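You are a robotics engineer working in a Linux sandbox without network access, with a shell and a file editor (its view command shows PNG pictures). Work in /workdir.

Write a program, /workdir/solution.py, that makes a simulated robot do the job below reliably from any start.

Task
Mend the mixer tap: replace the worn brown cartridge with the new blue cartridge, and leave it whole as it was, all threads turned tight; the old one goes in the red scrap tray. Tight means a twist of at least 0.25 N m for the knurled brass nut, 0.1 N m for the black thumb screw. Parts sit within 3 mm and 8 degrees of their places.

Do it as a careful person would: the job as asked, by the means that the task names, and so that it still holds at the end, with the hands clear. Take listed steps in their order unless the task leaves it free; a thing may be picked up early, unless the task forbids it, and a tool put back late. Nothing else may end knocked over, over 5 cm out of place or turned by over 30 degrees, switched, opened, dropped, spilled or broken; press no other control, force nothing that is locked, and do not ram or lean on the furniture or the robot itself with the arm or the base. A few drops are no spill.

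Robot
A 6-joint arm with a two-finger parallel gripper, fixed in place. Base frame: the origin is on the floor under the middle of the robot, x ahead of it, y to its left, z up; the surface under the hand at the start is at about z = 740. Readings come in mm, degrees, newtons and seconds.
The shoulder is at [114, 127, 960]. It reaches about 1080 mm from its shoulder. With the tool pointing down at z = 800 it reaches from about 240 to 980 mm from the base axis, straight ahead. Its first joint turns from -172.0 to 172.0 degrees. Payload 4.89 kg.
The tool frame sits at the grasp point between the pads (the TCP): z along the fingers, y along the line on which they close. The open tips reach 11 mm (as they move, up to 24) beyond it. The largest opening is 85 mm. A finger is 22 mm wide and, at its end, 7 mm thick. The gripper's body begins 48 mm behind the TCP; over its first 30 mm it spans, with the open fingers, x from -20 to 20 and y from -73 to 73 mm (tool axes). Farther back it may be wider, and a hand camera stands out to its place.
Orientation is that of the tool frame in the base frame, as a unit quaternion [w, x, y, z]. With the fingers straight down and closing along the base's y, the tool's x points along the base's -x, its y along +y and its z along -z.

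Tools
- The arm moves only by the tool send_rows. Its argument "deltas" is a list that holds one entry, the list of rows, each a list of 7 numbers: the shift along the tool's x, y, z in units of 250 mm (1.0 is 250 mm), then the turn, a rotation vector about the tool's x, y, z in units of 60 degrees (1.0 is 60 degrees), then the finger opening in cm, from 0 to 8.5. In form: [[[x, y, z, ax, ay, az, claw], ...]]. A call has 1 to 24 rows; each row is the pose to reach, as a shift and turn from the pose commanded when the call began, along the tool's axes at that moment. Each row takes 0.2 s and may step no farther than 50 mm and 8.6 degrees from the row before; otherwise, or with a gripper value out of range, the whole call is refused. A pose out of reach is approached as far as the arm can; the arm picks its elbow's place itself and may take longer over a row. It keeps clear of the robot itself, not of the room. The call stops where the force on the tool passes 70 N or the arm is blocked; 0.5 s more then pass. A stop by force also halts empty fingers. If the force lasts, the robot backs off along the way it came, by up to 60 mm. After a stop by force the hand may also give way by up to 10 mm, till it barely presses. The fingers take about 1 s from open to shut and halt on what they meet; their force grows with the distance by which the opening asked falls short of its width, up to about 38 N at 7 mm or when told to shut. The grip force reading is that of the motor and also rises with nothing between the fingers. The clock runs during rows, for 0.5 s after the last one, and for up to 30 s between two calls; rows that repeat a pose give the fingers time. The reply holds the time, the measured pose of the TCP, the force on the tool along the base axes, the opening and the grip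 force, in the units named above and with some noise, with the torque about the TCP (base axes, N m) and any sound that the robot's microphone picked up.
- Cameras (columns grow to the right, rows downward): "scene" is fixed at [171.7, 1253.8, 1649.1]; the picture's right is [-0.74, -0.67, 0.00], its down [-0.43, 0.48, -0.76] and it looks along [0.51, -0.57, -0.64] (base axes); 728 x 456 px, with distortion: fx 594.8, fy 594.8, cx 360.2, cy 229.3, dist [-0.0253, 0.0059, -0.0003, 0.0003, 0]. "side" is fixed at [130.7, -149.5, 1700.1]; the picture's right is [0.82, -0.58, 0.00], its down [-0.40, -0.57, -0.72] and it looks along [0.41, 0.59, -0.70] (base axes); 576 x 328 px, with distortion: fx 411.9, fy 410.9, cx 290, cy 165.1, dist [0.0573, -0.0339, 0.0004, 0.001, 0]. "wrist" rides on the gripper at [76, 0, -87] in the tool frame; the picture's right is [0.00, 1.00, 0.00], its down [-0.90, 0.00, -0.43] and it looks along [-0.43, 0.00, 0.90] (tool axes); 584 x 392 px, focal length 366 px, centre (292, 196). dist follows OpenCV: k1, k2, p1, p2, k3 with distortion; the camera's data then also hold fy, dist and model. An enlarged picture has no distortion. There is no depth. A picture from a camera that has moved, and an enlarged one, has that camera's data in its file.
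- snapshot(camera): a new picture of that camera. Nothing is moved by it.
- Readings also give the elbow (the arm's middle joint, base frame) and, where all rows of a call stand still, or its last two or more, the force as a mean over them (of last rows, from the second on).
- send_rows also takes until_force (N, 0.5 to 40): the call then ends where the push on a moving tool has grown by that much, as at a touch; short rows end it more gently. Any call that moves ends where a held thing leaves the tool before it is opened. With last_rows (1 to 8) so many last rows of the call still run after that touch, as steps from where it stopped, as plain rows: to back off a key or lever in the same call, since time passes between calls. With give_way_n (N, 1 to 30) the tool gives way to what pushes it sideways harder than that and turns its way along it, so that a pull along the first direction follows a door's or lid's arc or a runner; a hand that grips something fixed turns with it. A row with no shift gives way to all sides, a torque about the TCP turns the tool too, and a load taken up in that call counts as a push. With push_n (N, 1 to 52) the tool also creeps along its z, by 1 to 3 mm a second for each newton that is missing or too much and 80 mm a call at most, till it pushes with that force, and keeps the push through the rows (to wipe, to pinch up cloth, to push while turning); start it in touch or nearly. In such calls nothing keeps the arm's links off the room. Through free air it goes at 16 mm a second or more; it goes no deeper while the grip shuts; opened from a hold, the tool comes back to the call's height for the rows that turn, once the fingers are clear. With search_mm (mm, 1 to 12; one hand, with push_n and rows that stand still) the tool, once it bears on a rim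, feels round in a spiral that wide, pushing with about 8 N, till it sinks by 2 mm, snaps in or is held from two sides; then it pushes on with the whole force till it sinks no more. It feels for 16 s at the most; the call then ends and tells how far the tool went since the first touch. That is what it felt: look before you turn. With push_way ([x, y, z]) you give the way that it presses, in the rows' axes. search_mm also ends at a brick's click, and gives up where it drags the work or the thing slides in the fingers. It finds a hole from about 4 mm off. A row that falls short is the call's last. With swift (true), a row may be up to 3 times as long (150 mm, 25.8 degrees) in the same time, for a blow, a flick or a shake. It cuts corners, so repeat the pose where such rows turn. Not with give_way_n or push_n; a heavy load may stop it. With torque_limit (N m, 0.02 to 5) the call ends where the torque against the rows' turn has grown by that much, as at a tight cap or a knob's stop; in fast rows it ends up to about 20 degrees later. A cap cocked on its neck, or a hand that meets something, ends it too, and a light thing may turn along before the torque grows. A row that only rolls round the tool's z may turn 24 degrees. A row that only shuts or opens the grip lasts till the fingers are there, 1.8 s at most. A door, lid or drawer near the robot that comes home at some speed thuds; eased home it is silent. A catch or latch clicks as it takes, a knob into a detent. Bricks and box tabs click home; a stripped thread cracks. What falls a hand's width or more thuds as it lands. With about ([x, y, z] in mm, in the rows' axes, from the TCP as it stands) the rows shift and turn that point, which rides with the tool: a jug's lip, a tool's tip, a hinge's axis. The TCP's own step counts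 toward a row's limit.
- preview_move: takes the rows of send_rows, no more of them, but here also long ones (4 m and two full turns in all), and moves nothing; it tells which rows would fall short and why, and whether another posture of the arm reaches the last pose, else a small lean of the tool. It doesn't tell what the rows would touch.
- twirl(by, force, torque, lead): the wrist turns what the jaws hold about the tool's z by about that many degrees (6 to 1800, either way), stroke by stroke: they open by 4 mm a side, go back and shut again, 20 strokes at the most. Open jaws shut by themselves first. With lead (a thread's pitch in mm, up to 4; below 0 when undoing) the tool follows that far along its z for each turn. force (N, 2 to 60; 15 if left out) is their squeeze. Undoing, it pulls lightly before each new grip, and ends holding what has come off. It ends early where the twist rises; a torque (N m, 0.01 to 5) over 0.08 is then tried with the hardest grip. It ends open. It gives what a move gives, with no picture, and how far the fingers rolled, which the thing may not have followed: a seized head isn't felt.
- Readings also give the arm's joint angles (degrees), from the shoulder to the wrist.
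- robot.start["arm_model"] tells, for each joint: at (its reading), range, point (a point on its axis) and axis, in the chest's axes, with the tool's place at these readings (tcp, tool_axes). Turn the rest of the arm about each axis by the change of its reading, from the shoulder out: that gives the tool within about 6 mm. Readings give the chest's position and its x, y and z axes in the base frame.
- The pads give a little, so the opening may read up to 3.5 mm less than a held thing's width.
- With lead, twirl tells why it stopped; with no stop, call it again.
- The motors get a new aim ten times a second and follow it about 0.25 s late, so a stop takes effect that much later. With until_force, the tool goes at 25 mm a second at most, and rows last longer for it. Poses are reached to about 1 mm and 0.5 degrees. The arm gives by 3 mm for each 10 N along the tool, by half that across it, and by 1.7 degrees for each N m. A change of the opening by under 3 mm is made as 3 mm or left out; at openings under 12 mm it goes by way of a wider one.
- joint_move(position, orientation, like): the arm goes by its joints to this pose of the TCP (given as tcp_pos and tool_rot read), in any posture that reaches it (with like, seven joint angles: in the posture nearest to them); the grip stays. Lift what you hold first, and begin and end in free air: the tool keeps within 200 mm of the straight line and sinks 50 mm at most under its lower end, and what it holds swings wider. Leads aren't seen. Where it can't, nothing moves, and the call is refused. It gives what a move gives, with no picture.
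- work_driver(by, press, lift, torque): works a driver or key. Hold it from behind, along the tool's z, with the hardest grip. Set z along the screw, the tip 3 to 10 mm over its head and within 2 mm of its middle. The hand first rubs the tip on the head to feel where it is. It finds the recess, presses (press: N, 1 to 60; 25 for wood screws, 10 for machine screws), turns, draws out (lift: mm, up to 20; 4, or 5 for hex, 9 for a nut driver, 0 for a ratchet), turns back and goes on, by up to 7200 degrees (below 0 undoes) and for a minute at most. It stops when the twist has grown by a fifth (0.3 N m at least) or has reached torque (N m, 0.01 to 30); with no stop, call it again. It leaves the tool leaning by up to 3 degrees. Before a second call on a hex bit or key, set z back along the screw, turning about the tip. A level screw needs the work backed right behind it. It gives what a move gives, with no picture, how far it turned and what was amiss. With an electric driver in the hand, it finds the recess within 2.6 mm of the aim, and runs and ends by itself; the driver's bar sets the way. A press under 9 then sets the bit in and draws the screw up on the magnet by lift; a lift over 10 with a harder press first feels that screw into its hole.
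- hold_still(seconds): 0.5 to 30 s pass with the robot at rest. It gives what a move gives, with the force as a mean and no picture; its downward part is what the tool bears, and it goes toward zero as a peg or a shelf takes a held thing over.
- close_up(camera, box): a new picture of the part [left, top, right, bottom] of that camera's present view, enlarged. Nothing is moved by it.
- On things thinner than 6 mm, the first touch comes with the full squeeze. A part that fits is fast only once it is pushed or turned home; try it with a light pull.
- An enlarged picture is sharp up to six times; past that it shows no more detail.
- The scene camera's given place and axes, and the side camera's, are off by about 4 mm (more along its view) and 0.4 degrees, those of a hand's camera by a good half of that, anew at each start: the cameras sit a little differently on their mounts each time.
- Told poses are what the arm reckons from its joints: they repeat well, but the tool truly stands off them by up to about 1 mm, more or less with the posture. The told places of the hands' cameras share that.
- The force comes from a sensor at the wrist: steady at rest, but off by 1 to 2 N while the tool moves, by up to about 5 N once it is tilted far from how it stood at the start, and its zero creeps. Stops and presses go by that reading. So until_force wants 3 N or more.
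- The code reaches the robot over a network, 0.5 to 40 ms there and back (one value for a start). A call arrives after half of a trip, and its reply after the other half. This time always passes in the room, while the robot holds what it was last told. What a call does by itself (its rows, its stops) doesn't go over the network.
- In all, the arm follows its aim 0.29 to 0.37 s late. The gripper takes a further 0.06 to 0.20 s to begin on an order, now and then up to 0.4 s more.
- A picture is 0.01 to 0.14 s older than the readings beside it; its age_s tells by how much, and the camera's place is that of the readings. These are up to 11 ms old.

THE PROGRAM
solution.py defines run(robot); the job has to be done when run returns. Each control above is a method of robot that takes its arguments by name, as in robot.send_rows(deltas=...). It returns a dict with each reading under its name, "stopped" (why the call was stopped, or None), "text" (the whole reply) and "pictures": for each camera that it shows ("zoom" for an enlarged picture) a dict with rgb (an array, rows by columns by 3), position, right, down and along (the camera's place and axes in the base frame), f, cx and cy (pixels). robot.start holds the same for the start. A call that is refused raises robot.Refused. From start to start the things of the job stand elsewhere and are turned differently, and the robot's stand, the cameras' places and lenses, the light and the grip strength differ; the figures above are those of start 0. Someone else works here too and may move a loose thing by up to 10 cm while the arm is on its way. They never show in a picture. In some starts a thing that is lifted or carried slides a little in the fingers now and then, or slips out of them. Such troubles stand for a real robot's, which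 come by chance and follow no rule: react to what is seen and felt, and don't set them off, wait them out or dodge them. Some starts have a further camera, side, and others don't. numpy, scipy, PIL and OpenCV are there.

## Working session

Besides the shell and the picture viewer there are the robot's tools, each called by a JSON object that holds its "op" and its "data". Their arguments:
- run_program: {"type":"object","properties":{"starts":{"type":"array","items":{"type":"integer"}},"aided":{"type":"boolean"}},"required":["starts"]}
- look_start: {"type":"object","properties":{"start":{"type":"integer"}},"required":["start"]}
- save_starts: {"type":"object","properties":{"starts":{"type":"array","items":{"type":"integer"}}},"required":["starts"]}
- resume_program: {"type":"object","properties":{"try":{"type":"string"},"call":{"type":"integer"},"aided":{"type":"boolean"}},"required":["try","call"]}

Start 0 reads:
time_s: 0.0
tcp_pos: [574.3, -73.5, 1093.4]
tool_rot: [0.0, 0.0, 1.0, 0.0]
force: [0.0, 0.0, 0.0]
wrist_torque: [0.0, 0.0, 0.0]
finger_gap: 85.2
grasp_force: 0.1
joint angles: [-23.1, 1.7, 0.0, 95.5, 97.3, 90.0, -23.0]
elbow: [75.1, 0.9, 1385.2]
chest position: [-0.2, -0.1, 959.9]
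chest axes: [[1.0, 0.0, 0.0], [0.0, 1.0, 0.0], [0.0, 0.0, 1.0]]
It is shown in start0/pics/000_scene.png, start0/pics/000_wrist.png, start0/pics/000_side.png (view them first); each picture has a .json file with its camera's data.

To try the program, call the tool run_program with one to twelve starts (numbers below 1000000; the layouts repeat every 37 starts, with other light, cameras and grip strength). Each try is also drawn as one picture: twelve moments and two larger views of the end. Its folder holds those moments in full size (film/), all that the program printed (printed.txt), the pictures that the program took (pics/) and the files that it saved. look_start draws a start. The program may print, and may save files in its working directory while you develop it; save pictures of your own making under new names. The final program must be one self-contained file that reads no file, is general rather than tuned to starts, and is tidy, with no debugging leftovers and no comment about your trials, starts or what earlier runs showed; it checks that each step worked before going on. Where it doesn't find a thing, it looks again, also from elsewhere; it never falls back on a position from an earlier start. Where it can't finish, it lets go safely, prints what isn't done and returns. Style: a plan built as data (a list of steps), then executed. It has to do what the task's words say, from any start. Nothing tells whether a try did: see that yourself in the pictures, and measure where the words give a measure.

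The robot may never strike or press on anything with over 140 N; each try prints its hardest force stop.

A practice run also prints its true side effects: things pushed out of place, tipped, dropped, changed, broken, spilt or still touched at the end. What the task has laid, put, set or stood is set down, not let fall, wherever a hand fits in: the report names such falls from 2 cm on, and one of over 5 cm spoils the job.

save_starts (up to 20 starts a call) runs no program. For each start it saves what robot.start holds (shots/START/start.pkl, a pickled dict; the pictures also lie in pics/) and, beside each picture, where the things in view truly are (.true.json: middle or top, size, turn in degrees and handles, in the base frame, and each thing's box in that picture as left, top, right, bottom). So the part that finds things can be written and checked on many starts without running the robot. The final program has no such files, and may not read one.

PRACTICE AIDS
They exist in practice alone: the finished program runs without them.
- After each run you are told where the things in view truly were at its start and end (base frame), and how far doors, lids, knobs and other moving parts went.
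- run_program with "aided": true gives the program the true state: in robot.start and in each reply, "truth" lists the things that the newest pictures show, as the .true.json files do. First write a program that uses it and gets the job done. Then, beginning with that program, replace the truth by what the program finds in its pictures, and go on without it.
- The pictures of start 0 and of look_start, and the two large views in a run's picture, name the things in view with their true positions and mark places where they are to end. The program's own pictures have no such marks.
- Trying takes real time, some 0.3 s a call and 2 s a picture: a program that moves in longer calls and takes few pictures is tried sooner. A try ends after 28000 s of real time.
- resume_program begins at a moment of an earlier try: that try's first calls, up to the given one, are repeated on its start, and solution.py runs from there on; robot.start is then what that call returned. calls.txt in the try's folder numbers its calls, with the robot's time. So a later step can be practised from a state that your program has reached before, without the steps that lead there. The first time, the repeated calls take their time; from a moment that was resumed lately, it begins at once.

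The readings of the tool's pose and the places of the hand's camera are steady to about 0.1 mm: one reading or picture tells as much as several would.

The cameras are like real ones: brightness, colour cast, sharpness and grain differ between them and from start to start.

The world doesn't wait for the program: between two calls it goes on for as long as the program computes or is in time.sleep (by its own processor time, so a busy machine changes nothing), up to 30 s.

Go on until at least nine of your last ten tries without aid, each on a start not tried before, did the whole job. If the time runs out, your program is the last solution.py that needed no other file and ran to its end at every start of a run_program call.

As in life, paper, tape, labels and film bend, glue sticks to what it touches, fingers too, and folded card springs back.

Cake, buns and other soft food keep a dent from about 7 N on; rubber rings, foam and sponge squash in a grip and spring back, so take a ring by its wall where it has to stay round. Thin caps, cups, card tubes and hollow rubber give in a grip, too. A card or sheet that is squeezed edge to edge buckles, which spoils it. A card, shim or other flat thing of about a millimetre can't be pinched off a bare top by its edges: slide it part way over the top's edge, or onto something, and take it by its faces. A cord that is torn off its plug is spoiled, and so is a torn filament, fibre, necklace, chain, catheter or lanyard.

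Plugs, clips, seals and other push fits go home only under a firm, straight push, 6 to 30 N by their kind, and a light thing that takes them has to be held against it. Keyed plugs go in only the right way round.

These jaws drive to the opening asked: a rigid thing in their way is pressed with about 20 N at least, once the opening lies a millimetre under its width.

```bash
cd /workdir && ls -laR . | head -50 && cat start0/pics/*.json; nproc; free -g; python3 -c "import numpy, scipy, cv2, PIL, sys; print(sys.version, numpy.__version__, scipy.__version__, cv2.__version__, PIL.__version__)"
```

```text
.:
total 16
drwxr-xr-x  4 agent agent 4096 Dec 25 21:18 .
drwxr-xr-x 22 root  root  4096 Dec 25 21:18 ..
drwxr-xr-x  2 agent agent 4096 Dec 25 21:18 pics
drwxr-xr-x  3 agent agent 4096 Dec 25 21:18 start0

./pics:
total 8
drwxr-xr-x 2 agent agent 4096 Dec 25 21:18 .
drwxr-xr-x 4 agent agent 4096 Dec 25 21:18 ..

./start0:
total 12
drwxr-xr-x 3 agent agent 4096 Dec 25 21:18 .
drwxr-xr-x 4 agent agent 4096 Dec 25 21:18 ..
drwxr-xr-x 2 agent agent 4096 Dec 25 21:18 pics

./start0/pics:
total 1000
drwxr-xr-x 2 agent agent   4096 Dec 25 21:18 .
drwxr-xr-x 3 agent agent   4096 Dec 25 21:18 ..
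-rw-r--r-- 1 agent agent    277 Jan  1  1970 000_scene.json
-rw-r--r-- 1 agent agent 494055 Jan  1  1970 000_scene.png
-rw-r--r-- 1 agent agent    273 Jan  1  1970 000_side.json
-rw-r--r-- 1 agent agent 249163 Jan  1  1970 000_side.png
-rw-r--r-- 1 agent agent    191 Jan  1  1970 000_wrist.json
-rw-r--r-- 1 agent agent 256286 Jan  1  1970 000_wrist.png
{"position": [171.7, 1253.8, 1649.1], "right": [-0.7422, -0.6702, 0.0], "down": [-0.4318, 0.4782, -0.7648], "along": [0.5125, -0.5676, -0.6443], "f": 594.8, "cx": 360.2, "cy": 229.3, "fy": 594.8, "dist": [-0.0253, 0.0059, -0.0003, 0.0003, 0], "model": "radial", "age_s": 0.036}{"position": [130.7, -149.5, 1700.1], "right": [0.8171, -0.5765, 0.0], "down": [-0.4013, -0.5688, -0.718], "along": [0.4139, 0.5867, -0.6961], "f": 411.9, "cx": 290.0, "cy": 165.1, "fy": 410.9, "dist": [0.0573, -0.0339, 0.0004, 0.001, 0], "model": "radial", "age_s": 0.047}{"position": [498.8, -72.7, 1181.0], "right": [0.0, 1.0, -0.0006], "down": [0.9028, 0.0002, 0.4299], "along": [0.4299, -0.0005, -0.9028], "f": 365.9, "cx": 292.0, "cy": 196.0, "age_s": 0.022}2
               total        used        free      shared  buff/cache   available
Mem:               3           0           3           0           0           3
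Swap:              0           0           0
3.13.15 (main, Aug  5 2026, 12:25:43) [GCC 15.3.0] 2.3.5 1.16.1 4.12.0 12.3.0
```

View /workdir/start0/pics/000_scene.png

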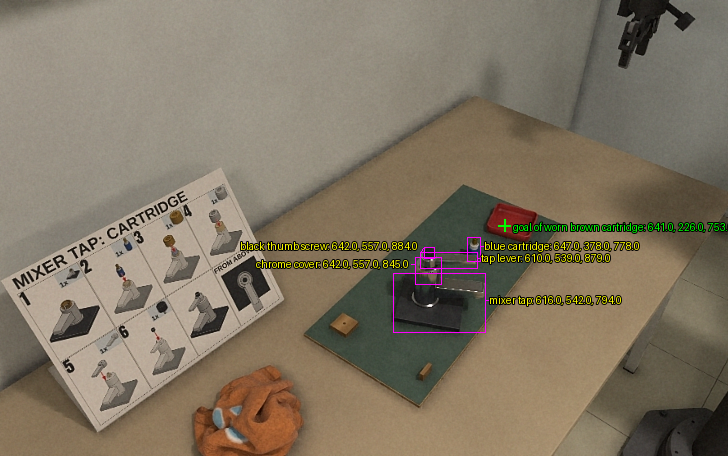

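View /workdir/start0/pics/000_wrist.png

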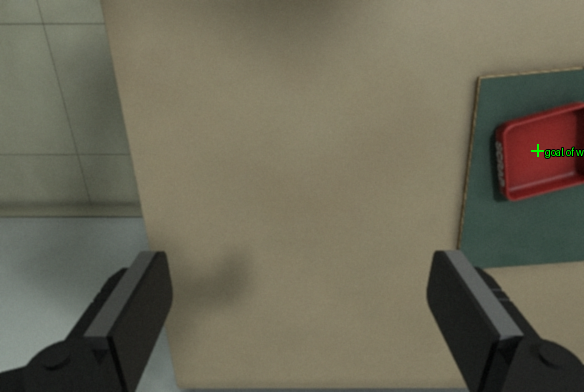

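View /workdir/start0/pics/000_side.png

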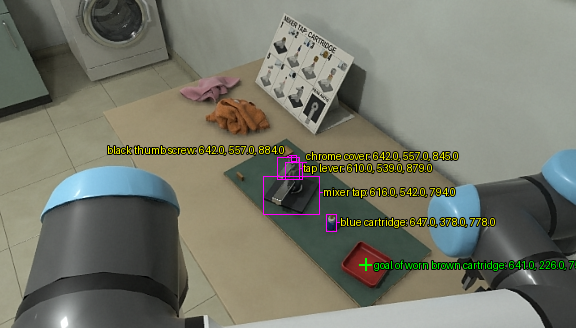

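{"op": "save_starts", "data": {"starts": [0,1,2,3,4,5,6,7,8,9,10,11,12,13,14,15,16,17,18,19]}}

```text
shots/0: start.pkl, pics/000_scene.true.json, pics/000_wrist.true.json, pics/000_side.true.json
shots/1: start.pkl, pics/000_scene.true.json, pics/000_wrist.true.json, pics/000_side.true.json
shots/2: start.pkl, pics/000_scene.true.json, pics/000_wrist.true.json, pics/000_side.true.json
shots/3: start.pkl, pics/000_scene.true.json, pics/000_wrist.true.json, pics/000_side.true.json
shots/4: start.pkl, pics/000_scene.true.json, pics/000_wrist.true.json, pics/000_side.true.json
shots/5: start.pkl, pics/000_scene.true.json, pics/000_wrist.true.json, pics/000_side.true.json
shots/6: start.pkl, pics/000_scene.true.json, pics/000_wrist.true.json, pics/000_side.true.json
shots/7: start.pkl, pics/000_scene.true.json, pics/000_wrist.true.json, pics/000_side.true.json
shots/8: start.pkl, pics/000_scene.true.json, pics/000_wrist.true.json, pics/000_side.true.json
shots/9: start.pkl, pics/000_scene.true.json, pics/000_wrist.true.json, pics/000_side.true.json
shots/10: start.pkl, pics/000_scene.true.json, pics/000_wrist.true.json, pics/000_side.true.json
shots/11: start.pkl, pics/000_scene.true.json, pics/000_wrist.true.json, pics/000_side.true.json
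shots/12: start.pkl, pics/000_scene.true.json, pics/000_wrist.true.json, pics/000_side.true.json
shots/13: start.pkl, pics/000_scene.true.json, pics/000_wrist.true.json, pics/000_side.true.json
shots/14: start.pkl, pics/000_scene.true.json, pics/000_wrist.true.json, pics/000_side.true.json
shots/15: start.pkl, pics/000_scene.true.json, pics/000_wrist.true.json, pics/000_side.true.json
shots/16: start.pkl, pics/000_scene.true.json, pics/000_wrist.true.json, pics/000_side.true.json
shots/17: start.pkl, pics/000_scene.true.json, pics/000_wrist.true.json, pics/000_side.true.json
shots/18: start.pkl, pics/000_scene.true.json, pics/000_wrist.true.json, pics/000_side.true.json
shots/19: start.pkl, pics/000_scene.true.json, pics/000_wrist.true.json, pics/000_side.true.json
```

{"op": "look_start", "data": {"start": 1}}

```text
time_s: 0.0
tcp_pos: [540.8, -149.0, 1144.1]
tool_rot: [0.001, 0.0, 1.0, 0.0]
force: [0.0, 0.0, 0.0]
wrist_torque: [0.0, 0.0, 0.0]
finger_gap: 85.1
grasp_force: 0.1
joint angles: [-32.7, -1.0, 0.0, 90.8, 89.9, 89.9, -32.7]
elbow: [58.2, 10.0, 1385.0]
chest position: [0.0, 0.0, 960.1]
chest axes: [[1.0, 0.0, 0.0], [0.0, 1.0, 0.0], [0.0, 0.0, 1.0]]
pictures: runs/002_start1/pics/000_scene.png, runs/002_start1/pics/000_wrist.png, runs/002_start1/pics/000_side.png
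```

```bash
cd /workdir && cat shots/0/pics/*.true.json; echo; python3 -c "
import pickle
d=pickle.load(open('shots/0/start.pkl','rb'))
for k,v in d.items():
    if k=='pictures':
        for c,p in v.items(): print(c,{a:(b.shape if a=='rgb' else b) for a,b in p.items()})
    else: print(k,repr(v))
"; ls -R shots/0 runs
```

```text
{"time_s": 0.0, "things": [{"name": "mixer tap", "centre": [616.0, 542.0, 794.0], "size": [130.0, 167.0, 90.0], "yaw": -61.0, "tilt": 0, "foot_top_z": [749.0, 839.0], "box": [393, 273, 485, 332]}, {"name": "blue cartridge", "centre": [647.0, 378.0, 778.0], "size": [25.0, 28.0, 58.0], "yaw": -24.0, "tilt": 0, "foot_top_z": [749.0, 807.0], "box": [467, 237, 480, 261]}, {"name": "tap lever", "centre": [610.0, 539.0, 879.0], "size": [32.0, 105.0, 29.0], "yaw": -61.0, "tilt": 0, "foot_top_z": [864.0, 893.0], "box": [420, 252, 477, 268]}, {"name": "chrome cover", "centre": [642.0, 557.0, 845.0], "size": [48.0, 48.0, 36.0], "yaw": -61.0, "tilt": 0, "foot_top_z": [827.0, 863.0], "box": [415, 257, 441, 284]}, {"name": "black thumb screw", "centre": [642.0, 557.0, 884.0], "size": [18.0, 18.0, 22.0], "yaw": -61.0, "tilt": 0, "foot_top_z": [873.0, 895.0], "box": [424, 247, 434, 258]}, {"name": "scrap", "top": [641.0, 226.0, 753.0], "size": [94.0, 94.0], "yaw": 17.0}]}{"time_s": 0.0, "things": [{"name": "mixer tap", "centre": [616.0, 542.0, 794.0], "size": [130.0, 167.0, 90.0], "yaw": -61.0, "tilt": 0, "foot_top_z": [749.0, 839.0], "box": [263, 176, 319, 214]}, {"name": "blue cartridge", "centre": [647.0, 378.0, 778.0], "size": [25.0, 28.0, 58.0], "yaw": -24.0, "tilt": 0, "foot_top_z": [749.0, 807.0], "box": [326, 214, 336, 231]}, {"name": "tap lever", "centre": [610.0, 539.0, 879.0], "size": [32.0, 105.0, 29.0], "yaw": -61.0, "tilt": 0, "foot_top_z": [864.0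, 893.0], "box": [277, 157, 299, 179]}, {"name": "chrome cover", "centre": [642.0, 557.0, 845.0], "size": [48.0, 48.0, 36.0], "yaw": -61.0, "tilt": 0, "foot_top_z": [827.0, 863.0], "box": [285, 162, 302, 179]}, {"name": "black thumb screw", "centre": [642.0, 557.0, 884.0], "size": [18.0, 18.0, 22.0], "yaw": -61.0, "tilt": 0, "foot_top_z": [873.0, 895.0], "box": [291, 155, 296, 161]}, {"name": "scrap", "top": [641.0, 226.0, 753.0], "size": [94.0, 94.0], "yaw": 17.0}]}{"time_s": 0.0, "things": [{"name": "mixer tap", "centre": [616.0, 542.0, 794.0], "size": [130.0, 167.0, 90.0], "yaw": -61.0, "tilt": 0, "foot_top_z": [749.0, 839.0]}, {"name": "blue cartridge", "centre": [647.0, 378.0, 778.0], "size": [25.0, 28.0, 58.0], "yaw": -24.0, "tilt": 0, "foot_top_z": [749.0, 807.0]}, {"name": "tap lever", "centre": [610.0, 539.0, 879.0], "size": [32.0, 105.0, 29.0], "yaw": -61.0, "tilt": 0, "foot_top_z": [864.0, 893.0]}, {"name": "chrome cover", "centre": [642.0, 557.0, 845.0], "size": [48.0, 48.0, 36.0], "yaw": -61.0, "tilt": 0, "foot_top_z": [827.0, 863.0]}, {"name": "black thumb screw", "centre": [642.0, 557.0, 884.0], "size": [18.0, 18.0, 22.0], "yaw": -61.0, "tilt": 0, "foot_top_z": [873.0, 895.0]}, {"name": "scrap", "top": [641.0, 226.0, 753.0], "size": [94.0, 94.0], "yaw": 17.0}]}
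stopped None
text 'time_s: 0.0\ntcp_pos: [574.3, -73.5, 1093.4]\ntool_rot: [0.0, 0.0, 1.0, 0.0]\nforce: [0.0, 0.0, 0.0]\nwrist_torque: [0.0, 0.0, 0.0]\nfinger_gap: 85.2\ngrasp_force: 0.1\njoint angles: [-23.1, 1.7, 0.0, 95.5, 97.3, 90.0, -23.0]\nelbow: [75.1, 0.9, 1385.2]\nchest position: [-0.2, -0.1, 959.9]\nchest axes: [[1.0, 0.0, 0.0], [0.0, 1.0, 0.0], [0.0, 0.0, 1.0]]'
time_s 0.0
tcp_pos [574.3, -73.5, 1093.4]
tool_rot [0.0, 0.0, 1.0, 0.0]
force [0.0, 0.0, 0.0]
wrist_torque [0.0, 0.0, 0.0]
finger_gap 85.2
grasp_force 0.1
joint angles [-23.1, 1.7, 0.0, 95.5, 97.3, 90.0, -23.0]
elbow [75.1, 0.9, 1385.2]
chest position [-0.2, -0.1, 959.9]
chest axes [[1.0, 0.0, 0.0], [0.0, 1.0, 0.0], [0.0, 0.0, 1.0]]
scene {'position': array([ 171.7, 1253.8, 1649.1]), 'right': array([-0.7422, -0.6702,  0.    ]), 'down': array([-0.4318,  0.4782, -0.7648]), 'along': array([ 0.5125, -0.5676, -0.6443]), 'f': 594.8, 'cx': 360.2, 'cy': 229.3, 'fy': 594.8, 'dist': array([-0.0253,  0.0059, -0.0003,  0.0003,  0.    ]), 'model': 'radial', 'age_s': 0.036, 'rgb': (456, 728, 3)}
wrist {'position': array([ 498.8,  -72.7, 1181. ]), 'right': array([ 0.e+00,  1.e+00, -6.e-04]), 'down': array([9.028e-01, 2.000e-04, 4.299e-01]), 'along': array([ 4.299e-01, -5.000e-04, -9.028e-01]), 'f': 365.9, 'cx': 292.0, 'cy': 196.0, 'age_s': 0.022, 'rgb': (392, 584, 3)}
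side {'position': array([ 130.7, -149.5, 1700.1]), 'right': array([ 0.8171, -0.5765,  0.    ]), 'down': array([-0.4013, -0.5688, -0.718 ]), 'along': array([ 0.4139,  0.5867, -0.6961]), 'f': 411.9, 'cx': 290.0, 'cy': 165.1, 'fy': 410.9, 'dist': array([ 0.0573, -0.0339,  0.0004,  0.001 ,  0.    ]), 'model': 'radial', 'age_s': 0.047, 'rgb': (328, 576, 3)}
arm_model {'at': [-23.05, 1.75, 0.0, 95.54, 97.31, 90.01, -23.04], 'range': [[-170.0, 170.0], [-95.0, 112.0], [0.0, 0.0], [2.0, 164.0], [-66.0, 273.0], [-170.0, 170.0], [-175.0, 175.0]], 'point': [[60.0, 0.0, 0.0], [114.0, 127.0, 0.0], [114.0, 127.0, 0.0], [74.7, 1.4, 424.8], [432.5, -150.9, 375.1], [482.2, -34.0, 375.1], [574.2, -73.2, 275.1]], 'axis': [[0.0, 0.0, 1.0], [0.3915, 0.9202, 0.0], [0.0, 0.0, 0.0], [0.3915, 0.9202, 0.0], [-0.3915, -0.9202, 0.0], [-0.9202, 0.3915, -0.0005], [0.0003, -0.0004, -1.0]], 'slides': [False, False, False, False, False, False, False], 'tcp': [574.3, -73.3, 133.1], 'tool_axes': [[-1.0, 0.0002, -0.0003], [0.0002, 1.0, -0.0004], [0.0003, -0.0004, -1.0]]}
runs:
002_start1

runs/002_start1:
pics

runs/002_start1/pics:
000_scene.json
000_scene.png
000_side.json
000_side.png
000_wrist.json
000_wrist.png

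shots/0:
pics
start.pkl

shots/0/pics:
000_scene.json
000_scene.png
000_scene.true.json
000_side.json
000_side.png
000_side.true.json
000_wrist.json
000_wrist.png
000_wrist.true.json
```

View /workdir/runs/002_start1/pics/000_scene.png

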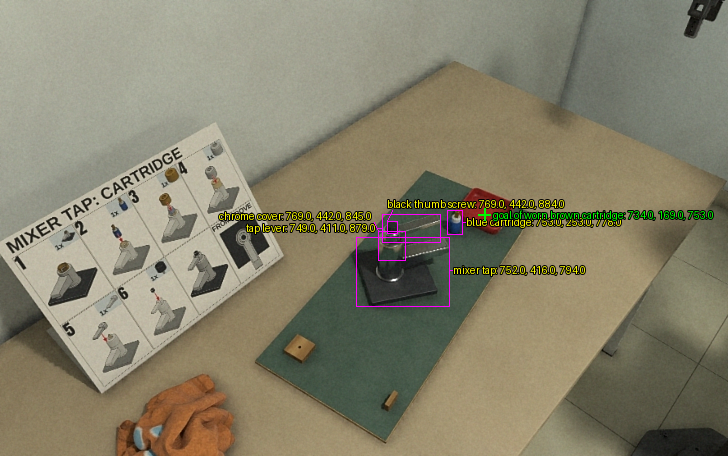

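{"op": "save_starts", "data": {"starts": [20,21,22,23,24,25,26,27,28,29,30,31,32,33,34,35,36]}}

```text
shots/20: start.pkl, pics/000_scene.true.json, pics/000_wrist.true.json, pics/000_side.true.json
shots/21: start.pkl, pics/000_scene.true.json, pics/000_wrist.true.json, pics/000_side.true.json
shots/22: start.pkl, pics/000_scene.true.json, pics/000_wrist.true.json, pics/000_side.true.json
shots/23: start.pkl, pics/000_scene.true.json, pics/000_wrist.true.json, pics/000_side.true.json
shots/24: start.pkl, pics/000_scene.true.json, pics/000_wrist.true.json, pics/000_side.true.json
shots/25: start.pkl, pics/000_scene.true.json, pics/000_wrist.true.json, pics/000_side.true.json
shots/26: start.pkl, pics/000_scene.true.json, pics/000_wrist.true.json, pics/000_side.true.json
shots/27: start.pkl, pics/000_scene.true.json, pics/000_wrist.true.json, pics/000_side.true.json
shots/28: start.pkl, pics/000_scene.true.json, pics/000_wrist.true.json, pics/000_side.true.json
shots/29: start.pkl, pics/000_scene.true.json, pics/000_wrist.true.json, pics/000_side.true.json
shots/30: start.pkl, pics/000_scene.true.json, pics/000_wrist.true.json, pics/000_side.true.json
shots/31: start.pkl, pics/000_scene.true.json, pics/000_wrist.true.json, pics/000_side.true.json
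shots/32: start.pkl, pics/000_scene.true.json, pics/000_wrist.true.json, pics/000_side.true.json
shots/33: start.pkl, pics/000_scene.true.json, pics/000_wrist.true.json, pics/000_side.true.json
shots/34: start.pkl, pics/000_scene.true.json, pics/000_wrist.true.json, pics/000_side.true.json
shots/35: start.pkl, pics/000_scene.true.json, pics/000_wrist.true.json, pics/000_side.true.json
shots/36: start.pkl, pics/000_scene.true.json, pics/000_wrist.true.json, pics/000_side.true.json
```

```bash
cd /workdir && cat > tab.py <<'E'
import pickle, json, glob, numpy as np
for s in range(37):
    d=pickle.load(open(f'shots/{s}/start.pkl','rb'))
    th={}
    for f in glob.glob(f'shots/{s}/pics/*.true.json'):
        for t in json.load(open(f))['things']: th[t['name']]=t
    print(s, list(d['pictures']), d['tcp_pos'], d['tool_rot'], d['arm_model']['point'][1], d['chest position'], 'scene',d['pictures']['scene']['position'], d['pictures']['scene']['rgb'].shape,d['pictures']['wrist']['rgb'].shape,d['pictures']['wrist']['f'])
    print('    ', '; '.join(f"{n[:14]} {t.get('centre',t.get('top'))} {t['size']} {t['yaw']}" for n,t in th.items()))
E
python3 tab.py
```

```text
0 ['scene', 'wrist', 'side'] [574.3, -73.5, 1093.4] [0.0, 0.0, 1.0, 0.0] [114.0, 127.0, 0.0] [-0.2, -0.1, 959.9] scene [ 171.7 1253.8 1649.1] (456, 728, 3) (392, 584, 3) 365.9
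     mixer tap [616.0, 542.0, 794.0] [130.0, 167.0, 90.0] -61.0; blue cartridge [647.0, 378.0, 778.0] [25.0, 28.0, 58.0] -24.0; tap lever [610.0, 539.0, 879.0] [32.0, 105.0, 29.0] -61.0; chrome cover [642.0, 557.0, 845.0] [48.0, 48.0, 36.0] -61.0; black thumb sc [642.0, 557.0, 884.0] [18.0, 18.0, 22.0] -61.0; scrap [641.0, 226.0, 753.0] [94.0, 94.0] 17.0
1 ['scene', 'wrist', 'side'] [540.8, -149.0, 1144.1] [0.001, 0.0, 1.0, 0.0] [134.5, 116.2, 0.0] [0.0, 0.0, 960.1] scene [ 291.3 1032.3 1652.7] (456, 728, 3) (392, 584, 3) 365.9
     mixer tap [752.0, 416.0, 794.0] [130.0, 167.0, 90.0] -33.0; blue cartridge [753.0, 253.0, 778.0] [25.0, 28.0, 58.0] 113.0; tap lever [749.0, 411.0, 879.0] [32.0, 105.0, 29.0] -33.0; chrome cover [769.0, 442.0, 845.0] [48.0, 48.0, 36.0] -33.0; black thumb sc [769.0, 442.0, 884.0] [18.0, 18.0, 22.0] -33.0; scrap [734.0, 169.0, 753.0] [94.0, 94.0] -80.0
2 ['scene', 'wrist', 'side'] [559.9, 32.4, 1100.4] [0.001, 0.0, 1.0, 0.0] [88.3, 135.1, 0.0] [-0.1, 0.0, 959.8] scene [ 219.6 1039.4 1691.4] (456, 728, 3) (392, 584, 3) 365.9
     mixer tap [730.0, 403.0, 794.0] [130.0, 167.0, 90.0] -106.0; blue cartridge [691.0, 274.0, 778.0] [25.0, 28.0, 58.0] 78.0; tap lever [724.0, 405.0, 879.0] [32.0, 105.0, 29.0] -106.0; chrome cover [760.0, 395.0, 845.0] [48.0, 48.0, 36.0] -106.0; black thumb sc [760.0, 395.0, 884.0] [18.0, 18.0, 22.0] -106.0; scrap [671.0, 180.0, 753.0] [94.0, 94.0] -89.0; red scrap tray [671.0, 180.0, 760.0] [100.0, 100.0, 22.0] -89.0
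3 ['scene', 'wrist', 'side'] [547.9, 117.2, 1091.0] [0.0, 0.001, 1.0, 0.0] [64.7, 137.9, 0.0] [-0.2, -0.1, 960.0] scene [ 351.6 1229.7 1559.7] (456, 728, 3) (392, 584, 3) 365.9
     mixer tap [802.0, 370.0, 794.0] [130.0, 167.0, 90.0] -76.0; blue cartridge [768.0, 228.0, 778.0] [25.0, 28.0, 58.0] -57.0; tap lever [796.0, 369.0, 879.0] [32.0, 105.0, 29.0] -76.0; chrome cover [832.0, 378.0, 845.0] [48.0, 48.0, 36.0] -76.0; black thumb sc [832.0, 378.0, 884.0] [18.0, 18.0, 22.0] -76.0; scrap [736.0, 144.0, 753.0] [94.0, 94.0] -92.0; red scrap tray [736.0, 144.0, 760.0] [100.0, 100.0, 22.0] -92.0
4 ['scene', 'wrist', 'side'] [560.6, 6.1, 1117.8] [0.0, 0.0, 1.0, 0.0] [95.4, 133.4, 0.0] [-0.1, -0.1, 960.0] scene [  90.6 1484.1 1791.5] (456, 728, 3) (392, 584, 3) 365.9
     mixer tap [754.0, 477.0, 794.0] [130.0, 167.0, 90.0] -42.0; blue cartridge [721.0, 342.0, 778.0] [25.0, 28.0, 58.0] 177.0; tap lever [750.0, 473.0, 879.0] [32.0, 105.0, 29.0] -42.0; chrome cover [774.0, 500.0, 845.0] [48.0, 48.0, 36.0] -42.0; black thumb sc [774.0, 500.0, 884.0] [18.0, 18.0, 22.0] -42.0; scrap [704.0, 215.0, 753.0] [94.0, 94.0] 110.0; red scrap tray [704.0, 215.0, 760.0] [100.0, 100.0, 22.0] 110.0
5 ['scene', 'wrist', 'side'] [404.0, 320.4, 1131.8] [0.0, 0.0, 1.0, 0.0] [-1.4, 123.6, 0.0] [0.0, 0.1, 960.1] scene [ 321.1 1310.1 1503.6] (456, 728, 3) (392, 584, 3) 365.9
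     mixer tap [665.0, 491.0, 794.0] [130.0, 167.0, 90.0] -113.0; blue cartridge [698.0, 309.0, 778.0] [25.0, 28.0, 58.0] -176.0; tap lever [660.0, 494.0, 879.0] [32.0, 105.0, 29.0] -113.0; chrome cover [693.0, 479.0, 845.0] [48.0, 48.0, 36.0] -113.0; black thumb sc [693.0, 479.0, 884.0] [18.0, 18.0, 22.0] -113.0; scrap [671.0, 189.0, 753.0] [94.0, 94.0] -85.0
6 ['scene', 'wrist', 'side'] [266.9, 464.2, 1059.4] [0.0, -0.001, 1.0, -0.001] [-46.8, 87.4, 0.0] [0.0, -0.0, 960.0] scene [ 226.9  -73.1 1632.1] (456, 728, 3) (392, 584, 3) 365.9
     mixer tap [673.0, 449.0, 794.0] [130.0, 167.0, 90.0] -84.0; blue cartridge [656.0, 346.0, 778.0] [25.0, 28.0, 58.0] -30.0; tap lever [666.0, 448.0, 879.0] [32.0, 105.0, 29.0] -84.0; chrome cover [703.0, 452.0, 845.0] [48.0, 48.0, 36.0] -84.0; black thumb sc [703.0, 452.0, 884.0] [18.0, 18.0, 22.0] -84.0; scrap [624.0, 197.0, 753.0] [94.0, 94.0] -86.0
7 ['scene', 'wrist', 'side'] [318.1, 350.0, 1102.7] [0.0, 0.001, 1.0, 0.001] [-20.3, 112.2, 0.0] [-0.2, 0.1, 959.8] scene [ 215.5 1124.1 1566.7] (456, 728, 3) (392, 584, 3) 365.9
     mixer tap [769.0, 401.0, 794.0] [130.0, 167.0, 90.0] -110.0; blue cartridge [841.0, 232.0, 778.0] [25.0, 28.0, 58.0] -154.0; tap lever [764.0, 403.0, 879.0] [32.0, 105.0, 29.0] -110.0; chrome cover [798.0, 391.0, 845.0] [48.0, 48.0, 36.0] -110.0; black thumb sc [798.0, 391.0, 884.0] [18.0, 18.0, 22.0] -110.0; scrap [718.0, 67.0, 753.0] [94.0, 94.0] -90.0
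8 ['scene', 'wrist', 'side'] [375.5, 275.6, 1072.0] [0.0, 0.0, 1.0, 0.0] [7.3, 127.5, 0.0] [0.1, -0.1, 960.0] scene [ 373.1 1280.8 1670.7] (456, 728, 3) (392, 584, 3) 365.9
     mixer tap [744.0, 366.0, 794.0] [130.0, 167.0, 90.0] -87.0; blue cartridge [695.0, 265.0, 778.0] [25.0, 28.0, 58.0] -85.0; tap lever [738.0, 366.0, 879.0] [32.0, 105.0, 29.0] -87.0; chrome cover [774.0, 367.0, 845.0] [48.0, 48.0, 36.0] -87.0; black thumb sc [774.0, 367.0, 884.0] [18.0, 18.0, 22.0] -87.0; scrap [734.0, 178.0, 753.0] [94.0, 94.0] -156.0
9 ['scene', 'wrist', 'side'] [394.4, 264.9, 1073.0] [0.0, 0.0, 1.0, 0.0] [12.6, 129.6, 0.0] [-0.1, -0.0, 960.0] scene [ 188.8 1232.7 1941.4] (456, 728, 3) (392, 584, 3) 365.9
     mixer tap [753.0, 438.0, 794.0] [130.0, 167.0, 90.0] -50.0; blue cartridge [802.0, 236.0, 778.0] [25.0, 28.0, 58.0] 115.0; tap lever [748.0, 434.0, 879.0] [32.0, 105.0, 29.0] -50.0; chrome cover [776.0, 457.0, 845.0] [48.0, 48.0, 36.0] -50.0; black thumb sc [776.0, 457.0, 884.0] [18.0, 18.0, 22.0] -50.0; scrap [748.0, 126.0, 753.0] [94.0, 94.0] -88.0
10 ['scene', 'wrist', 'side'] [184.1, 577.5, 1096.7] [0.0, 0.0, 1.0, 0.0] [-64.8, 58.8, 0.0] [0.1, 0.0, 960.0] scene [ -65.9 1627.3 1651.9] (456, 728, 3) (392, 584, 3) 365.9
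     mixer tap [712.0, 563.0, 794.0] [130.0, 167.0, 90.0] -52.0; blue cartridge [765.0, 376.0, 778.0] [25.0, 28.0, 58.0] 80.0; tap lever [707.0, 559.0, 879.0] [32.0, 105.0, 29.0] -52.0; chrome cover [736.0, 581.0, 845.0] [48.0, 48.0, 36.0] -52.0; black thumb sc [736.0, 581.0, 884.0] [18.0, 18.0, 22.0] -52.0; scrap [708.0, 277.0, 753.0] [94.0, 94.0] 94.0
11 ['scene', 'wrist', 'side'] [280.0, 378.9, 1113.1] [0.001, 0.0, 1.0, 0.0] [-32.5, 102.4, 0.0] [-0.1, -0.3, 959.9] scene [ 388.8 1112.9 1739.2] (456, 728, 3) (392, 584, 3) 365.9
     mixer tap [701.0, 510.0, 794.0] [130.0, 167.0, 90.0] -68.0; blue cartridge [769.0, 380.0, 778.0] [25.0, 28.0, 58.0] 172.0; tap lever [695.0, 508.0, 879.0] [32.0, 105.0, 29.0] -68.0; chrome cover [729.0, 522.0, 845.0] [48.0, 48.0, 36.0] -68.0; black thumb sc [729.0, 522.0, 884.0] [18.0, 18.0, 22.0] -68.0; scrap [667.0, 222.0, 753.0] [94.0, 94.0] -91.0
12 ['scene', 'wrist', 'side'] [566.6, -7.7, 1082.1] [0.001, -0.002, 1.0, -0.001] [98.4, 132.6, 0.0] [-0.0, -0.0, 960.0] scene [ 100.9 1541.9 1609. ] (456, 728, 3) (392, 584, 3) 365.9
     mixer tap [693.0, 479.0, 794.0] [130.0, 167.0, 90.0] -49.0; blue cartridge [755.0, 305.0, 778.0] [25.0, 28.0, 58.0] 17.0; tap lever [688.0, 475.0, 879.0] [32.0, 105.0, 29.0] -49.0; chrome cover [716.0, 499.0, 845.0] [48.0, 48.0, 36.0] -49.0; black thumb sc [716.0, 499.0, 884.0] [18.0, 18.0, 22.0] -49.0; scrap [673.0, 152.0, 753.0] [94.0, 94.0] -44.0; red scrap tray [673.0, 152.0, 760.0] [100.0, 100.0, 22.0] -44.0
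13 ['scene', 'wrist', 'side'] [592.4, -53.7, 1121.0] [0.0, 0.0, 1.0, 0.0] [107.8, 129.5, 0.0] [0.0, 0.1, 960.1] scene [ 367.3 1021.5 1684.5] (456, 728, 3) (392, 584, 3) 365.9
     mixer tap [779.0, 426.0, 794.0] [130.0, 167.0, 90.0] -75.0; blue cartridge [900.0, 293.0, 778.0] [25.0, 28.0, 58.0] 134.0; tap lever [773.0, 424.0, 879.0] [32.0, 105.0, 29.0] -75.0; chrome cover [808.0, 434.0, 845.0] [48.0, 48.0, 36.0] -75.0; black thumb sc [808.0, 434.0, 884.0] [18.0, 18.0, 22.0] -75.0; scrap [795.0, 181.0, 753.0] [94.0, 94.0] 21.0
14 ['scene', 'wrist', 'side'] [584.2, 32.6, 1133.1] [0.0, 0.0, 1.0, 0.0] [86.8, 135.4, 0.0] [-0.2, 0.0, 960.2] scene [ 165.7  889.6 1660.4] (456, 728, 3) (392, 584, 3) 365.9
     mixer tap [706.0, 354.0, 794.0] [130.0, 167.0, 90.0] -40.0; blue cartridge [807.0, 206.0, 778.0] [25.0, 28.0, 58.0] -110.0; tap lever [702.0, 349.0, 879.0] [32.0, 105.0, 29.0] -40.0; chrome cover [725.0, 377.0, 845.0] [48.0, 48.0, 36.0] -40.0; black thumb sc [725.0, 377.0, 884.0] [18.0, 18.0, 22.0] -40.0; scrap [672.0, 63.0, 753.0] [94.0, 94.0] 98.0; red scrap tray [672.0, 63.0, 760.0] [100.0, 100.0, 22.0] 98.0
15 ['scene', 'wrist', 'side'] [569.7, 198.8, 1134.9] [0.0, 0.0, 1.0, 0.0] [42.8, 136.9, 0.0] [0.1, 0.1, 960.1] scene [ 449.7  958.7 1657.5] (456, 728, 3) (392, 584, 3) 365.9
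     mixer tap [791.0, 217.0, 794.0] [130.0, 167.0, 90.0] -76.0; blue cartridge [798.0, 107.0, 778.0] [25.0, 28.0, 58.0] 76.0; tap lever [785.0, 216.0, 879.0] [32.0, 105.0, 29.0] -76.0; chrome cover [820.0, 225.0, 845.0] [48.0, 48.0, 36.0] -76.0; black thumb sc [820.0, 225.0, 884.0] [18.0, 18.0, 22.0] -76.0; scrap [784.0, 5.0, 753.0] [94.0, 94.0] -83.0
16 ['scene', 'wrist', 'side'] [515.3, 116.8, 1146.3] [0.0, 0.0, 1.0, 0.0] [65.2, 137.9, 0.0] [-0.0, 0.0, 960.1] scene [ 149.9 1093.2 1485.8] (456, 728, 3) (392, 584, 3) 365.9
     mixer tap [718.0, 352.0, 794.0] [130.0, 167.0, 90.0] -103.0; blue cartridge [777.0, 199.0, 778.0] [25.0, 28.0, 58.0] 68.0; tap lever [712.0, 353.0, 879.0] [32.0, 105.0, 29.0] -103.0; chrome cover [747.0, 345.0, 845.0] [48.0, 48.0, 36.0] -103.0; black thumb sc [747.0, 345.0, 884.0] [18.0, 18.0, 22.0] -103.0; scrap [723.0, 61.0, 753.0] [94.0, 94.0] -90.0; red scrap tray [723.0, 61.0, 760.0] [100.0, 100.0, 22.0] -90.0
17 ['scene', 'wrist', 'side'] [434.8, 275.9, 1114.6] [0.001, -0.001, 1.0, 0.0] [13.7, 130.0, 0.0] [0.0, 0.1, 959.8] scene [ 189.6 1101.7 1599.5] (456, 728, 3) (392, 584, 3) 365.9
     mixer tap [695.0, 381.0, 794.0] [130.0, 167.0, 90.0] -93.0; blue cartridge [746.0, 178.0, 778.0] [25.0, 28.0, 58.0] -171.0; tap lever [689.0, 381.0, 879.0] [32.0, 105.0, 29.0] -93.0; chrome cover [725.0, 379.0, 845.0] [48.0, 48.0, 36.0] -93.0; black thumb sc [725.0, 379.0, 884.0] [18.0, 18.0, 22.0] -93.0; scrap [658.0, 87.0, 753.0] [94.0, 94.0] -86.0
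18 ['scene', 'wrist', 'side'] [414.3, 303.2, 1119.7] [0.0, 0.0, 1.0, 0.0] [4.2, 126.2, 0.0] [-0.1, 0.2, 960.1] scene [ 182.6 1512.5 1736.5] (456, 728, 3) (392, 584, 3) 365.9
     mixer tap [693.0, 419.0, 794.0] [130.0, 167.0, 90.0] -53.0; blue cartridge [698.0, 284.0, 778.0] [25.0, 28.0, 58.0] -69.0; tap lever [688.0, 415.0, 879.0] [32.0, 105.0, 29.0] -53.0; chrome cover [717.0, 437.0, 845.0] [48.0, 48.0, 36.0] -53.0; black thumb sc [717.0, 437.0, 884.0] [18.0, 18.0, 22.0] -53.0; scrap [709.0, 175.0, 753.0] [94.0, 94.0] -14.0
19 ['scene', 'wrist', 'side'] [490.7, 66.4, 1124.3] [0.001, 0.0, 1.0, 0.001] [82.1, 136.2, 0.0] [0.1, -0.1, 960.1] scene [ 191.7  980.8 1576.2] (456, 728, 3) (392, 584, 3) 365.9
     mixer tap [761.0, 279.0, 794.0] [130.0, 167.0, 90.0] -64.0; blue cartridge [739.0, 133.0, 778.0] [25.0, 28.0, 58.0] -106.0; tap lever [756.0, 277.0, 879.0] [32.0, 105.0, 29.0] -64.0; chrome cover [788.0, 293.0, 845.0] [48.0, 48.0, 36.0] -64.0; black thumb sc [788.0, 293.0, 884.0] [18.0, 18.0, 22.0] -64.0; scrap [748.0, 45.0, 753.0] [94.0, 94.0] -84.0
20 ['scene', 'wrist', 'side'] [599.2, -94.2, 1117.7] [0.0, 0.0, 1.0, 0.0] [116.3, 126.0, 0.0] [-0.0, 0.0, 960.1] scene [ 571.2 1291.9 1556.2] (456, 728, 3) (392, 584, 3) 365.9
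     mixer tap [804.0, 418.0, 794.0] [130.0, 167.0, 90.0] -87.0; blue cartridge [795.0, 271.0, 778.0] [25.0, 28.0, 58.0] -63.0; tap lever [798.0, 418.0, 879.0] [32.0, 105.0, 29.0] -87.0; chrome cover [834.0, 420.0, 845.0] [48.0, 48.0, 36.0] -87.0; black thumb sc [834.0, 420.0, 884.0] [18.0, 18.0, 22.0] -87.0; scrap [777.0, 119.0, 753.0] [94.0, 94.0] 41.0
21 ['scene', 'wrist', 'side'] [559.3, -39.7, 1041.4] [0.0, 0.0, 1.0, 0.0] [107.3, 129.6, 0.0] [0.1, -0.0, 959.9] scene [ 584.4 1218.9 1673.2] (456, 728, 3) (392, 584, 3) 365.9
     mixer tap [778.0, 476.0, 794.0] [130.0, 167.0, 90.0] -96.0; blue cartridge [854.0, 316.0, 778.0] [25.0, 28.0, 58.0] 127.0; tap lever [772.0, 477.0, 879.0] [32.0, 105.0, 29.0] -96.0; chrome cover [808.0, 473.0, 845.0] [48.0, 48.0, 36.0] -96.0; black thumb sc [808.0, 473.0, 884.0] [18.0, 18.0, 22.0] -96.0; scrap [773.0, 149.0, 753.0] [94.0, 94.0] -159.0; red scrap tray [773.0, 149.0, 760.0] [100.0, 100.0, 22.0] -159.0
22 ['scene', 'wrist', 'side'] [373.4, 415.5, 1095.2] [0.0, -0.001, 1.0, 0.001] [-25.0, 108.7, 0.0] [0.0, -0.0, 959.8] scene [ 313.1 1187.5 1640. ] (456, 728, 3) (392, 584, 3) 365.9
     mixer tap [765.0, 404.0, 794.0] [130.0, 167.0, 90.0] -127.0; blue cartridge [765.0, 222.0, 778.0] [25.0, 28.0, 58.0] 93.0; tap lever [760.0, 408.0, 879.0] [32.0, 105.0, 29.0] -127.0; chrome cover [789.0, 386.0, 845.0] [48.0, 48.0, 36.0] -127.0; black thumb sc [789.0, 386.0, 884.0] [18.0, 18.0, 22.0] -127.0; scrap [738.0, 106.0, 753.0] [94.0, 94.0] 58.0
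23 ['scene', 'wrist', 'side'] [285.3, 453.0, 1106.0] [0.001, 0.0, 1.0, 0.0] [-42.9, 91.9, 0.0] [0.1, -0.1, 960.0] scene [ 291.5 1141.5 1729.6] (456, 728, 3) (392, 584, 3) 365.9
     mixer tap [624.0, 503.0, 794.0] [130.0, 167.0, 90.0] -82.0; blue cartridge [731.0, 343.0, 778.0] [25.0, 28.0, 58.0] -49.0; tap lever [618.0, 502.0, 879.0] [32.0, 105.0, 29.0] -82.0; chrome cover [654.0, 507.0, 845.0] [48.0, 48.0, 36.0] -82.0; black thumb sc [654.0, 507.0, 884.0] [18.0, 18.0, 22.0] -82.0; scrap [628.0, 196.0, 753.0] [94.0, 94.0] -30.0
24 ['scene', 'wrist', 'side'] [577.5, -84.6, 1128.7] [0.0, 0.0, 1.0, 0.0] [116.3, 126.0, 0.0] [-0.0, -0.1, 960.0] scene [ 272.2 1106.7 1599.8] (456, 728, 3) (392, 584, 3) 365.9
     mixer tap [672.0, 402.0, 794.0] [130.0, 167.0, 90.0] -104.0; blue cartridge [694.0, 229.0, 778.0] [25.0, 28.0, 58.0] -8.0; tap lever [667.0, 403.0, 879.0] [32.0, 105.0, 29.0] -104.0; chrome cover [702.0, 394.0, 845.0] [48.0, 48.0, 36.0] -104.0; black thumb sc [702.0, 394.0, 884.0] [18.0, 18.0, 22.0] -104.0; scrap [675.0, 71.0, 753.0] [94.0, 94.0] -91.0; red scrap tray [675.0, 71.0, 760.0] [100.0, 100.0, 22.0] -91.0
25 ['scene', 'wrist', 'side'] [532.8, 173.7, 1098.4] [0.001, 0.0, 1.0, 0.0] [48.6, 137.5, 0.0] [0.0, -0.2, 959.9] scene [ 284.2 1431.9 1426.1] (456, 728, 3) (392, 584, 3) 365.9
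     mixer tap [703.0, 503.0, 794.0] [130.0, 167.0, 90.0] -105.0; blue cartridge [763.0, 350.0, 778.0] [25.0, 28.0, 58.0] -96.0; tap lever [697.0, 505.0, 879.0] [32.0, 105.0, 29.0] -105.0; chrome cover [732.0, 495.0, 845.0] [48.0, 48.0, 36.0] -105.0; black thumb sc [732.0, 495.0, 884.0] [18.0, 18.0, 22.0] -105.0; scrap [707.0, 242.0, 753.0] [94.0, 94.0] -90.0; red scrap tray [707.0, 242.0, 760.0] [100.0, 100.0, 22.0] -90.0
26 ['scene', 'wrist', 'side'] [557.9, 55.5, 1115.2] [0.001, 0.0, 1.0, 0.0] [81.9, 136.2, 0.0] [0.0, -0.1, 959.8] scene [ 440.1 1072.2 1690.6] (456, 728, 3) (392, 584, 3) 365.9
     mixer tap [756.0, 424.0, 794.0] [130.0, 167.0, 90.0] -77.0; blue cartridge [825.0, 305.0, 778.0] [25.0, 28.0, 58.0] 170.0; tap lever [750.0, 422.0, 879.0] [32.0, 105.0, 29.0] -77.0; chrome cover [786.0, 430.0, 845.0] [48.0, 48.0, 36.0] -77.0; black thumb sc [786.0, 430.0, 884.0] [18.0, 18.0, 22.0] -77.0; scrap [733.0, 165.0, 753.0] [94.0, 94.0] -14.0; red scrap tray [733.0, 165.0, 760.0] [100.0, 100.0, 22.0] -14.0
27 ['scene', 'wrist', 'side'] [308.6, 384.8, 1104.0] [0.0, 0.0, 1.0, -0.001] [-29.0, 105.5, 0.0] [0.0, 0.0, 960.0] scene [ 424.4  -70.1 1687.6] (456, 728, 3) (392, 584, 3) 365.9
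     mixer tap [722.0, 519.0, 794.0] [130.0, 167.0, 90.0] -78.0; blue cartridge [776.0, 394.0, 778.0] [25.0, 28.0, 58.0] 30.0; tap lever [716.0, 518.0, 879.0] [32.0, 105.0, 29.0] -78.0; chrome cover [752.0, 525.0, 845.0] [48.0, 48.0, 36.0] -78.0; black thumb sc [752.0, 525.0, 884.0] [18.0, 18.0, 22.0] -78.0; scrap [720.0, 203.0, 753.0] [94.0, 94.0] -92.0
28 ['scene', 'wrist', 'side'] [563.6, -135.4, 1119.3] [0.001, 0.0, 1.0, -0.001] [128.8, 119.6, 0.0] [0.0, -0.1, 960.1] scene [ 322.2 1172.6 1582.3] (456, 728, 3) (392, 584, 3) 365.9
     mixer tap [684.0, 288.0, 794.0] [130.0, 167.0, 90.0] -85.0; blue cartridge [749.0, 416.0, 778.0] [25.0, 28.0, 58.0] 69.0; tap lever [678.0, 288.0, 879.0] [32.0, 105.0, 29.0] -85.0; chrome cover [714.0, 291.0, 845.0] [48.0, 48.0, 36.0] -85.0; black thumb sc [714.0, 291.0, 884.0] [18.0, 18.0, 22.0] -85.0; scrap [690.0, 78.0, 753.0] [94.0, 94.0] -87.0; red scrap tray [690.0, 78.0, 760.0] [100.0, 100.0, 22.0] -87.0
29 ['scene', 'wrist', 'side'] [486.7, 109.2, 1138.0] [0.0, 0.0, 1.0, 0.0] [68.1, 137.8, 0.0] [-0.1, -0.1, 959.8] scene [ 359.1 -210.7 1525.9] (456, 728, 3) (392, 584, 3) 365.9
     mixer tap [804.0, 381.0, 794.0] [130.0, 167.0, 90.0] -119.0; blue cartridge [790.0, 185.0, 778.0] [25.0, 28.0, 58.0] -88.0; tap lever [799.0, 384.0, 879.0] [32.0, 105.0, 29.0] -119.0; chrome cover [831.0, 366.0, 845.0] [48.0, 48.0, 36.0] -119.0; black thumb sc [831.0, 366.0, 884.0] [18.0, 18.0, 22.0] -119.0; scrap [799.0, 107.0, 753.0] [94.0, 94.0] -88.0
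30 ['scene', 'wrist', 'side'] [275.3, 339.4, 1148.5] [0.0, 0.0, 1.0, 0.0] [-25.2, 108.6, 0.0] [-0.0, -0.0, 959.9] scene [ 378.7 1323.8 1476.8] (456, 728, 3) (392, 584, 3) 365.9
     mixer tap [714.0, 381.0, 794.0] [130.0, 167.0, 90.0] -87.0; blue cartridge [854.0, 370.0, 778.0] [25.0, 28.0, 58.0] 115.0; tap lever [708.0, 381.0, 879.0] [32.0, 105.0, 29.0] -87.0; chrome cover [744.0, 383.0, 845.0] [48.0, 48.0, 36.0] -87.0; black thumb sc [744.0, 383.0, 884.0] [18.0, 18.0, 22.0] -87.0; scrap [751.0, 84.0, 753.0] [94.0, 94.0] -87.0
31 ['scene', 'wrist', 'side'] [528.2, -186.9, 1124.2] [0.0, 0.0, 1.0, 0.0] [143.4, 109.9, 0.0] [-0.1, 0.1, 959.9] scene [ 364.2 1144.6 2025.8] (456, 728, 3) (392, 584, 3) 365.9
     mixer tap [823.0, 395.0, 794.0] [130.0, 167.0, 90.0] -63.0; blue cartridge [862.0, 179.0, 778.0] [25.0, 28.0, 58.0] -77.0; tap lever [818.0, 392.0, 879.0] [32.0, 105.0, 29.0] -63.0; chrome cover [850.0, 409.0, 845.0] [48.0, 48.0, 36.0] -63.0; black thumb sc [850.0, 409.0, 884.0] [18.0, 18.0, 22.0] -63.0; scrap [819.0, 98.0, 753.0] [94.0, 94.0] -89.0
32 ['scene', 'wrist', 'side'] [558.0, -48.6, 1141.9] [0.0, 0.0, 1.0, 0.0] [109.7, 128.7, 0.0] [-0.0, -0.1, 959.9] scene [ 392.7 1001.7 1782.1] (456, 728, 3) (392, 584, 3) 365.9
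     mixer tap [826.0, 392.0, 794.0] [130.0, 167.0, 90.0] -85.0; blue cartridge [965.0, 332.0, 778.0] [25.0, 28.0, 58.0] 135.0; tap lever [820.0, 391.0, 879.0] [32.0, 105.0, 29.0] -85.0; chrome cover [856.0, 394.0, 845.0] [48.0, 48.0, 36.0] -85.0; black thumb sc [856.0, 394.0, 884.0] [18.0, 18.0, 22.0] -85.0; scrap [829.0, 100.0, 753.0] [94.0, 94.0] -89.0
33 ['scene', 'wrist', 'side'] [411.1, 333.4, 1066.2] [-0.001, 0.0, 1.0, 0.0] [-3.6, 122.5, 0.0] [-0.0, 0.0, 960.1] scene [ 202.7 1242.5 1483.3] (456, 728, 3) (392, 584, 3) 365.9
     mixer tap [791.0, 369.0, 794.0] [130.0, 167.0, 90.0] -91.0; blue cartridge [758.0, 255.0, 778.0] [25.0, 28.0, 58.0] -89.0; tap lever [784.0, 369.0, 879.0] [32.0, 105.0, 29.0] -91.0; chrome cover [821.0, 368.0, 845.0] [48.0, 48.0, 36.0] -91.0; black thumb sc [821.0, 368.0, 884.0] [18.0, 18.0, 22.0] -91.0; scrap [761.0, 156.0, 753.0] [94.0, 94.0] 58.0
34 ['scene', 'wrist', 'side'] [226.0, 447.9, 1095.8] [0.0, 0.0, 1.0, 0.0] [-50.8, 82.3, 0.0] [0.1, 0.1, 960.1] scene [ 336.3 -168.1 1727.8] (456, 728, 3) (392, 584, 3) 365.9
     mixer tap [710.0, 407.0, 794.0] [130.0, 167.0, 90.0] -70.0; blue cartridge [743.0, 175.0, 778.0] [25.0, 28.0, 58.0] -24.0; tap lever [704.0, 405.0, 879.0] [32.0, 105.0, 29.0] -70.0; chrome cover [739.0, 418.0, 845.0] [48.0, 48.0, 36.0] -70.0; black thumb sc [739.0, 418.0, 884.0] [18.0, 18.0, 22.0] -70.0; scrap [701.0, 86.0, 753.0] [94.0, 94.0] -90.0
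35 ['scene', 'wrist', 'side'] [530.7, 67.1, 1080.9] [0.0, 0.0, 1.0, 0.0] [79.9, 136.6, 0.0] [-0.0, 0.0, 959.9] scene [ 298.1 1049.3 1682.6] (456, 728, 3) (392, 584, 3) 365.9
     mixer tap [751.0, 439.0, 794.0] [130.0, 167.0, 90.0] -63.0; blue cartridge [752.0, 313.0, 778.0] [25.0, 28.0, 58.0] -157.0; tap lever [745.0, 436.0, 879.0] [32.0, 105.0, 29.0] -63.0; chrome cover [778.0, 453.0, 845.0] [48.0, 48.0, 36.0] -63.0; black thumb sc [778.0, 453.0, 884.0] [18.0, 18.0, 22.0] -63.0; scrap [747.0, 168.0, 753.0] [94.0, 94.0] -77.0; red scrap tray [747.0, 168.0, 760.0] [100.0, 100.0, 22.0] -77.0
36 ['scene', 'wrist', 'side'] [245.5, 443.7, 1041.9] [0.0, 0.0, 1.0, 0.0] [-47.4, 86.6, 0.0] [0.1, 0.0, 959.9] scene [ 193.5  158.4 1721.2] (456, 728, 3) (392, 584, 3) 365.9
     mixer tap [686.0, 502.0, 794.0] [130.0, 167.0, 90.0] -97.0; blue cartridge [795.0, 370.0, 778.0] [25.0, 28.0, 58.0] 0.0; tap lever [680.0, 502.0, 879.0] [32.0, 105.0, 29.0] -97.0; chrome cover [716.0, 498.0, 845.0] [48.0, 48.0, 36.0] -97.0; black thumb sc [716.0, 498.0, 884.0] [18.0, 18.0, 22.0] -97.0; scrap [667.0, 322.0, 753.0] [94.0, 94.0] 28.0
```

```bash
cd /workdir && cat > solution.py <<'E'
import numpy as np
from scipy.spatial.transform import Rotation as Rot

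def R_of(q): return Rot.from_quat([q[1],q[2],q[3],q[0]]).as_matrix()
def q_of(R):
    x,y,z,w=Rot.from_matrix(R).as_quat(); return [w,x,y,z]
def down(yaw): return Rot.from_euler('z',yaw,degrees=True).as_matrix()@np.diag([-1.,1,-1])

def run(robot):
    r=robot.close_up(camera='scene',box=[0,160,300,440]); print(r['text'])
    r=robot.close_up(camera='scene',box=[10,260,130,380])
    r=robot.close_up(camera='scene',box=[90,210,210,330])
    r=robot.close_up(camera='scene',box=[170,180,290,320])
    r=robot.close_up(camera='scene',box=[60,300,200,430])
    r=robot.close_up(camera='scene',box=[380,225,500,340])
    r=robot.close_up(camera='scene',box=[310,290,440,400])
    for p,yaw in [((642,557,1000),0),((642,557,930),0),((642,557,930),90),((647,378,870),0),((642,720,930),0),((642,720,830),0)]:
        r=robot.joint_move(position=list(p),orientation=q_of(down(yaw)))
        print(r['text'])
        r=robot.snapshot(camera='wrist'); print(r['text'])
        r=robot.close_up(camera='wrist',box=[192,110,392,290])
        r=robot.joint_move(position=[p[0],p[1],1000],orientation=q_of(down(yaw)))
    r=robot.send_rows(deltas=[[[0,0,0,0,0,0,4]]]); print(r['text']); print(r.keys(), r['pictures'].keys())
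E
```

```text
(no output)
```

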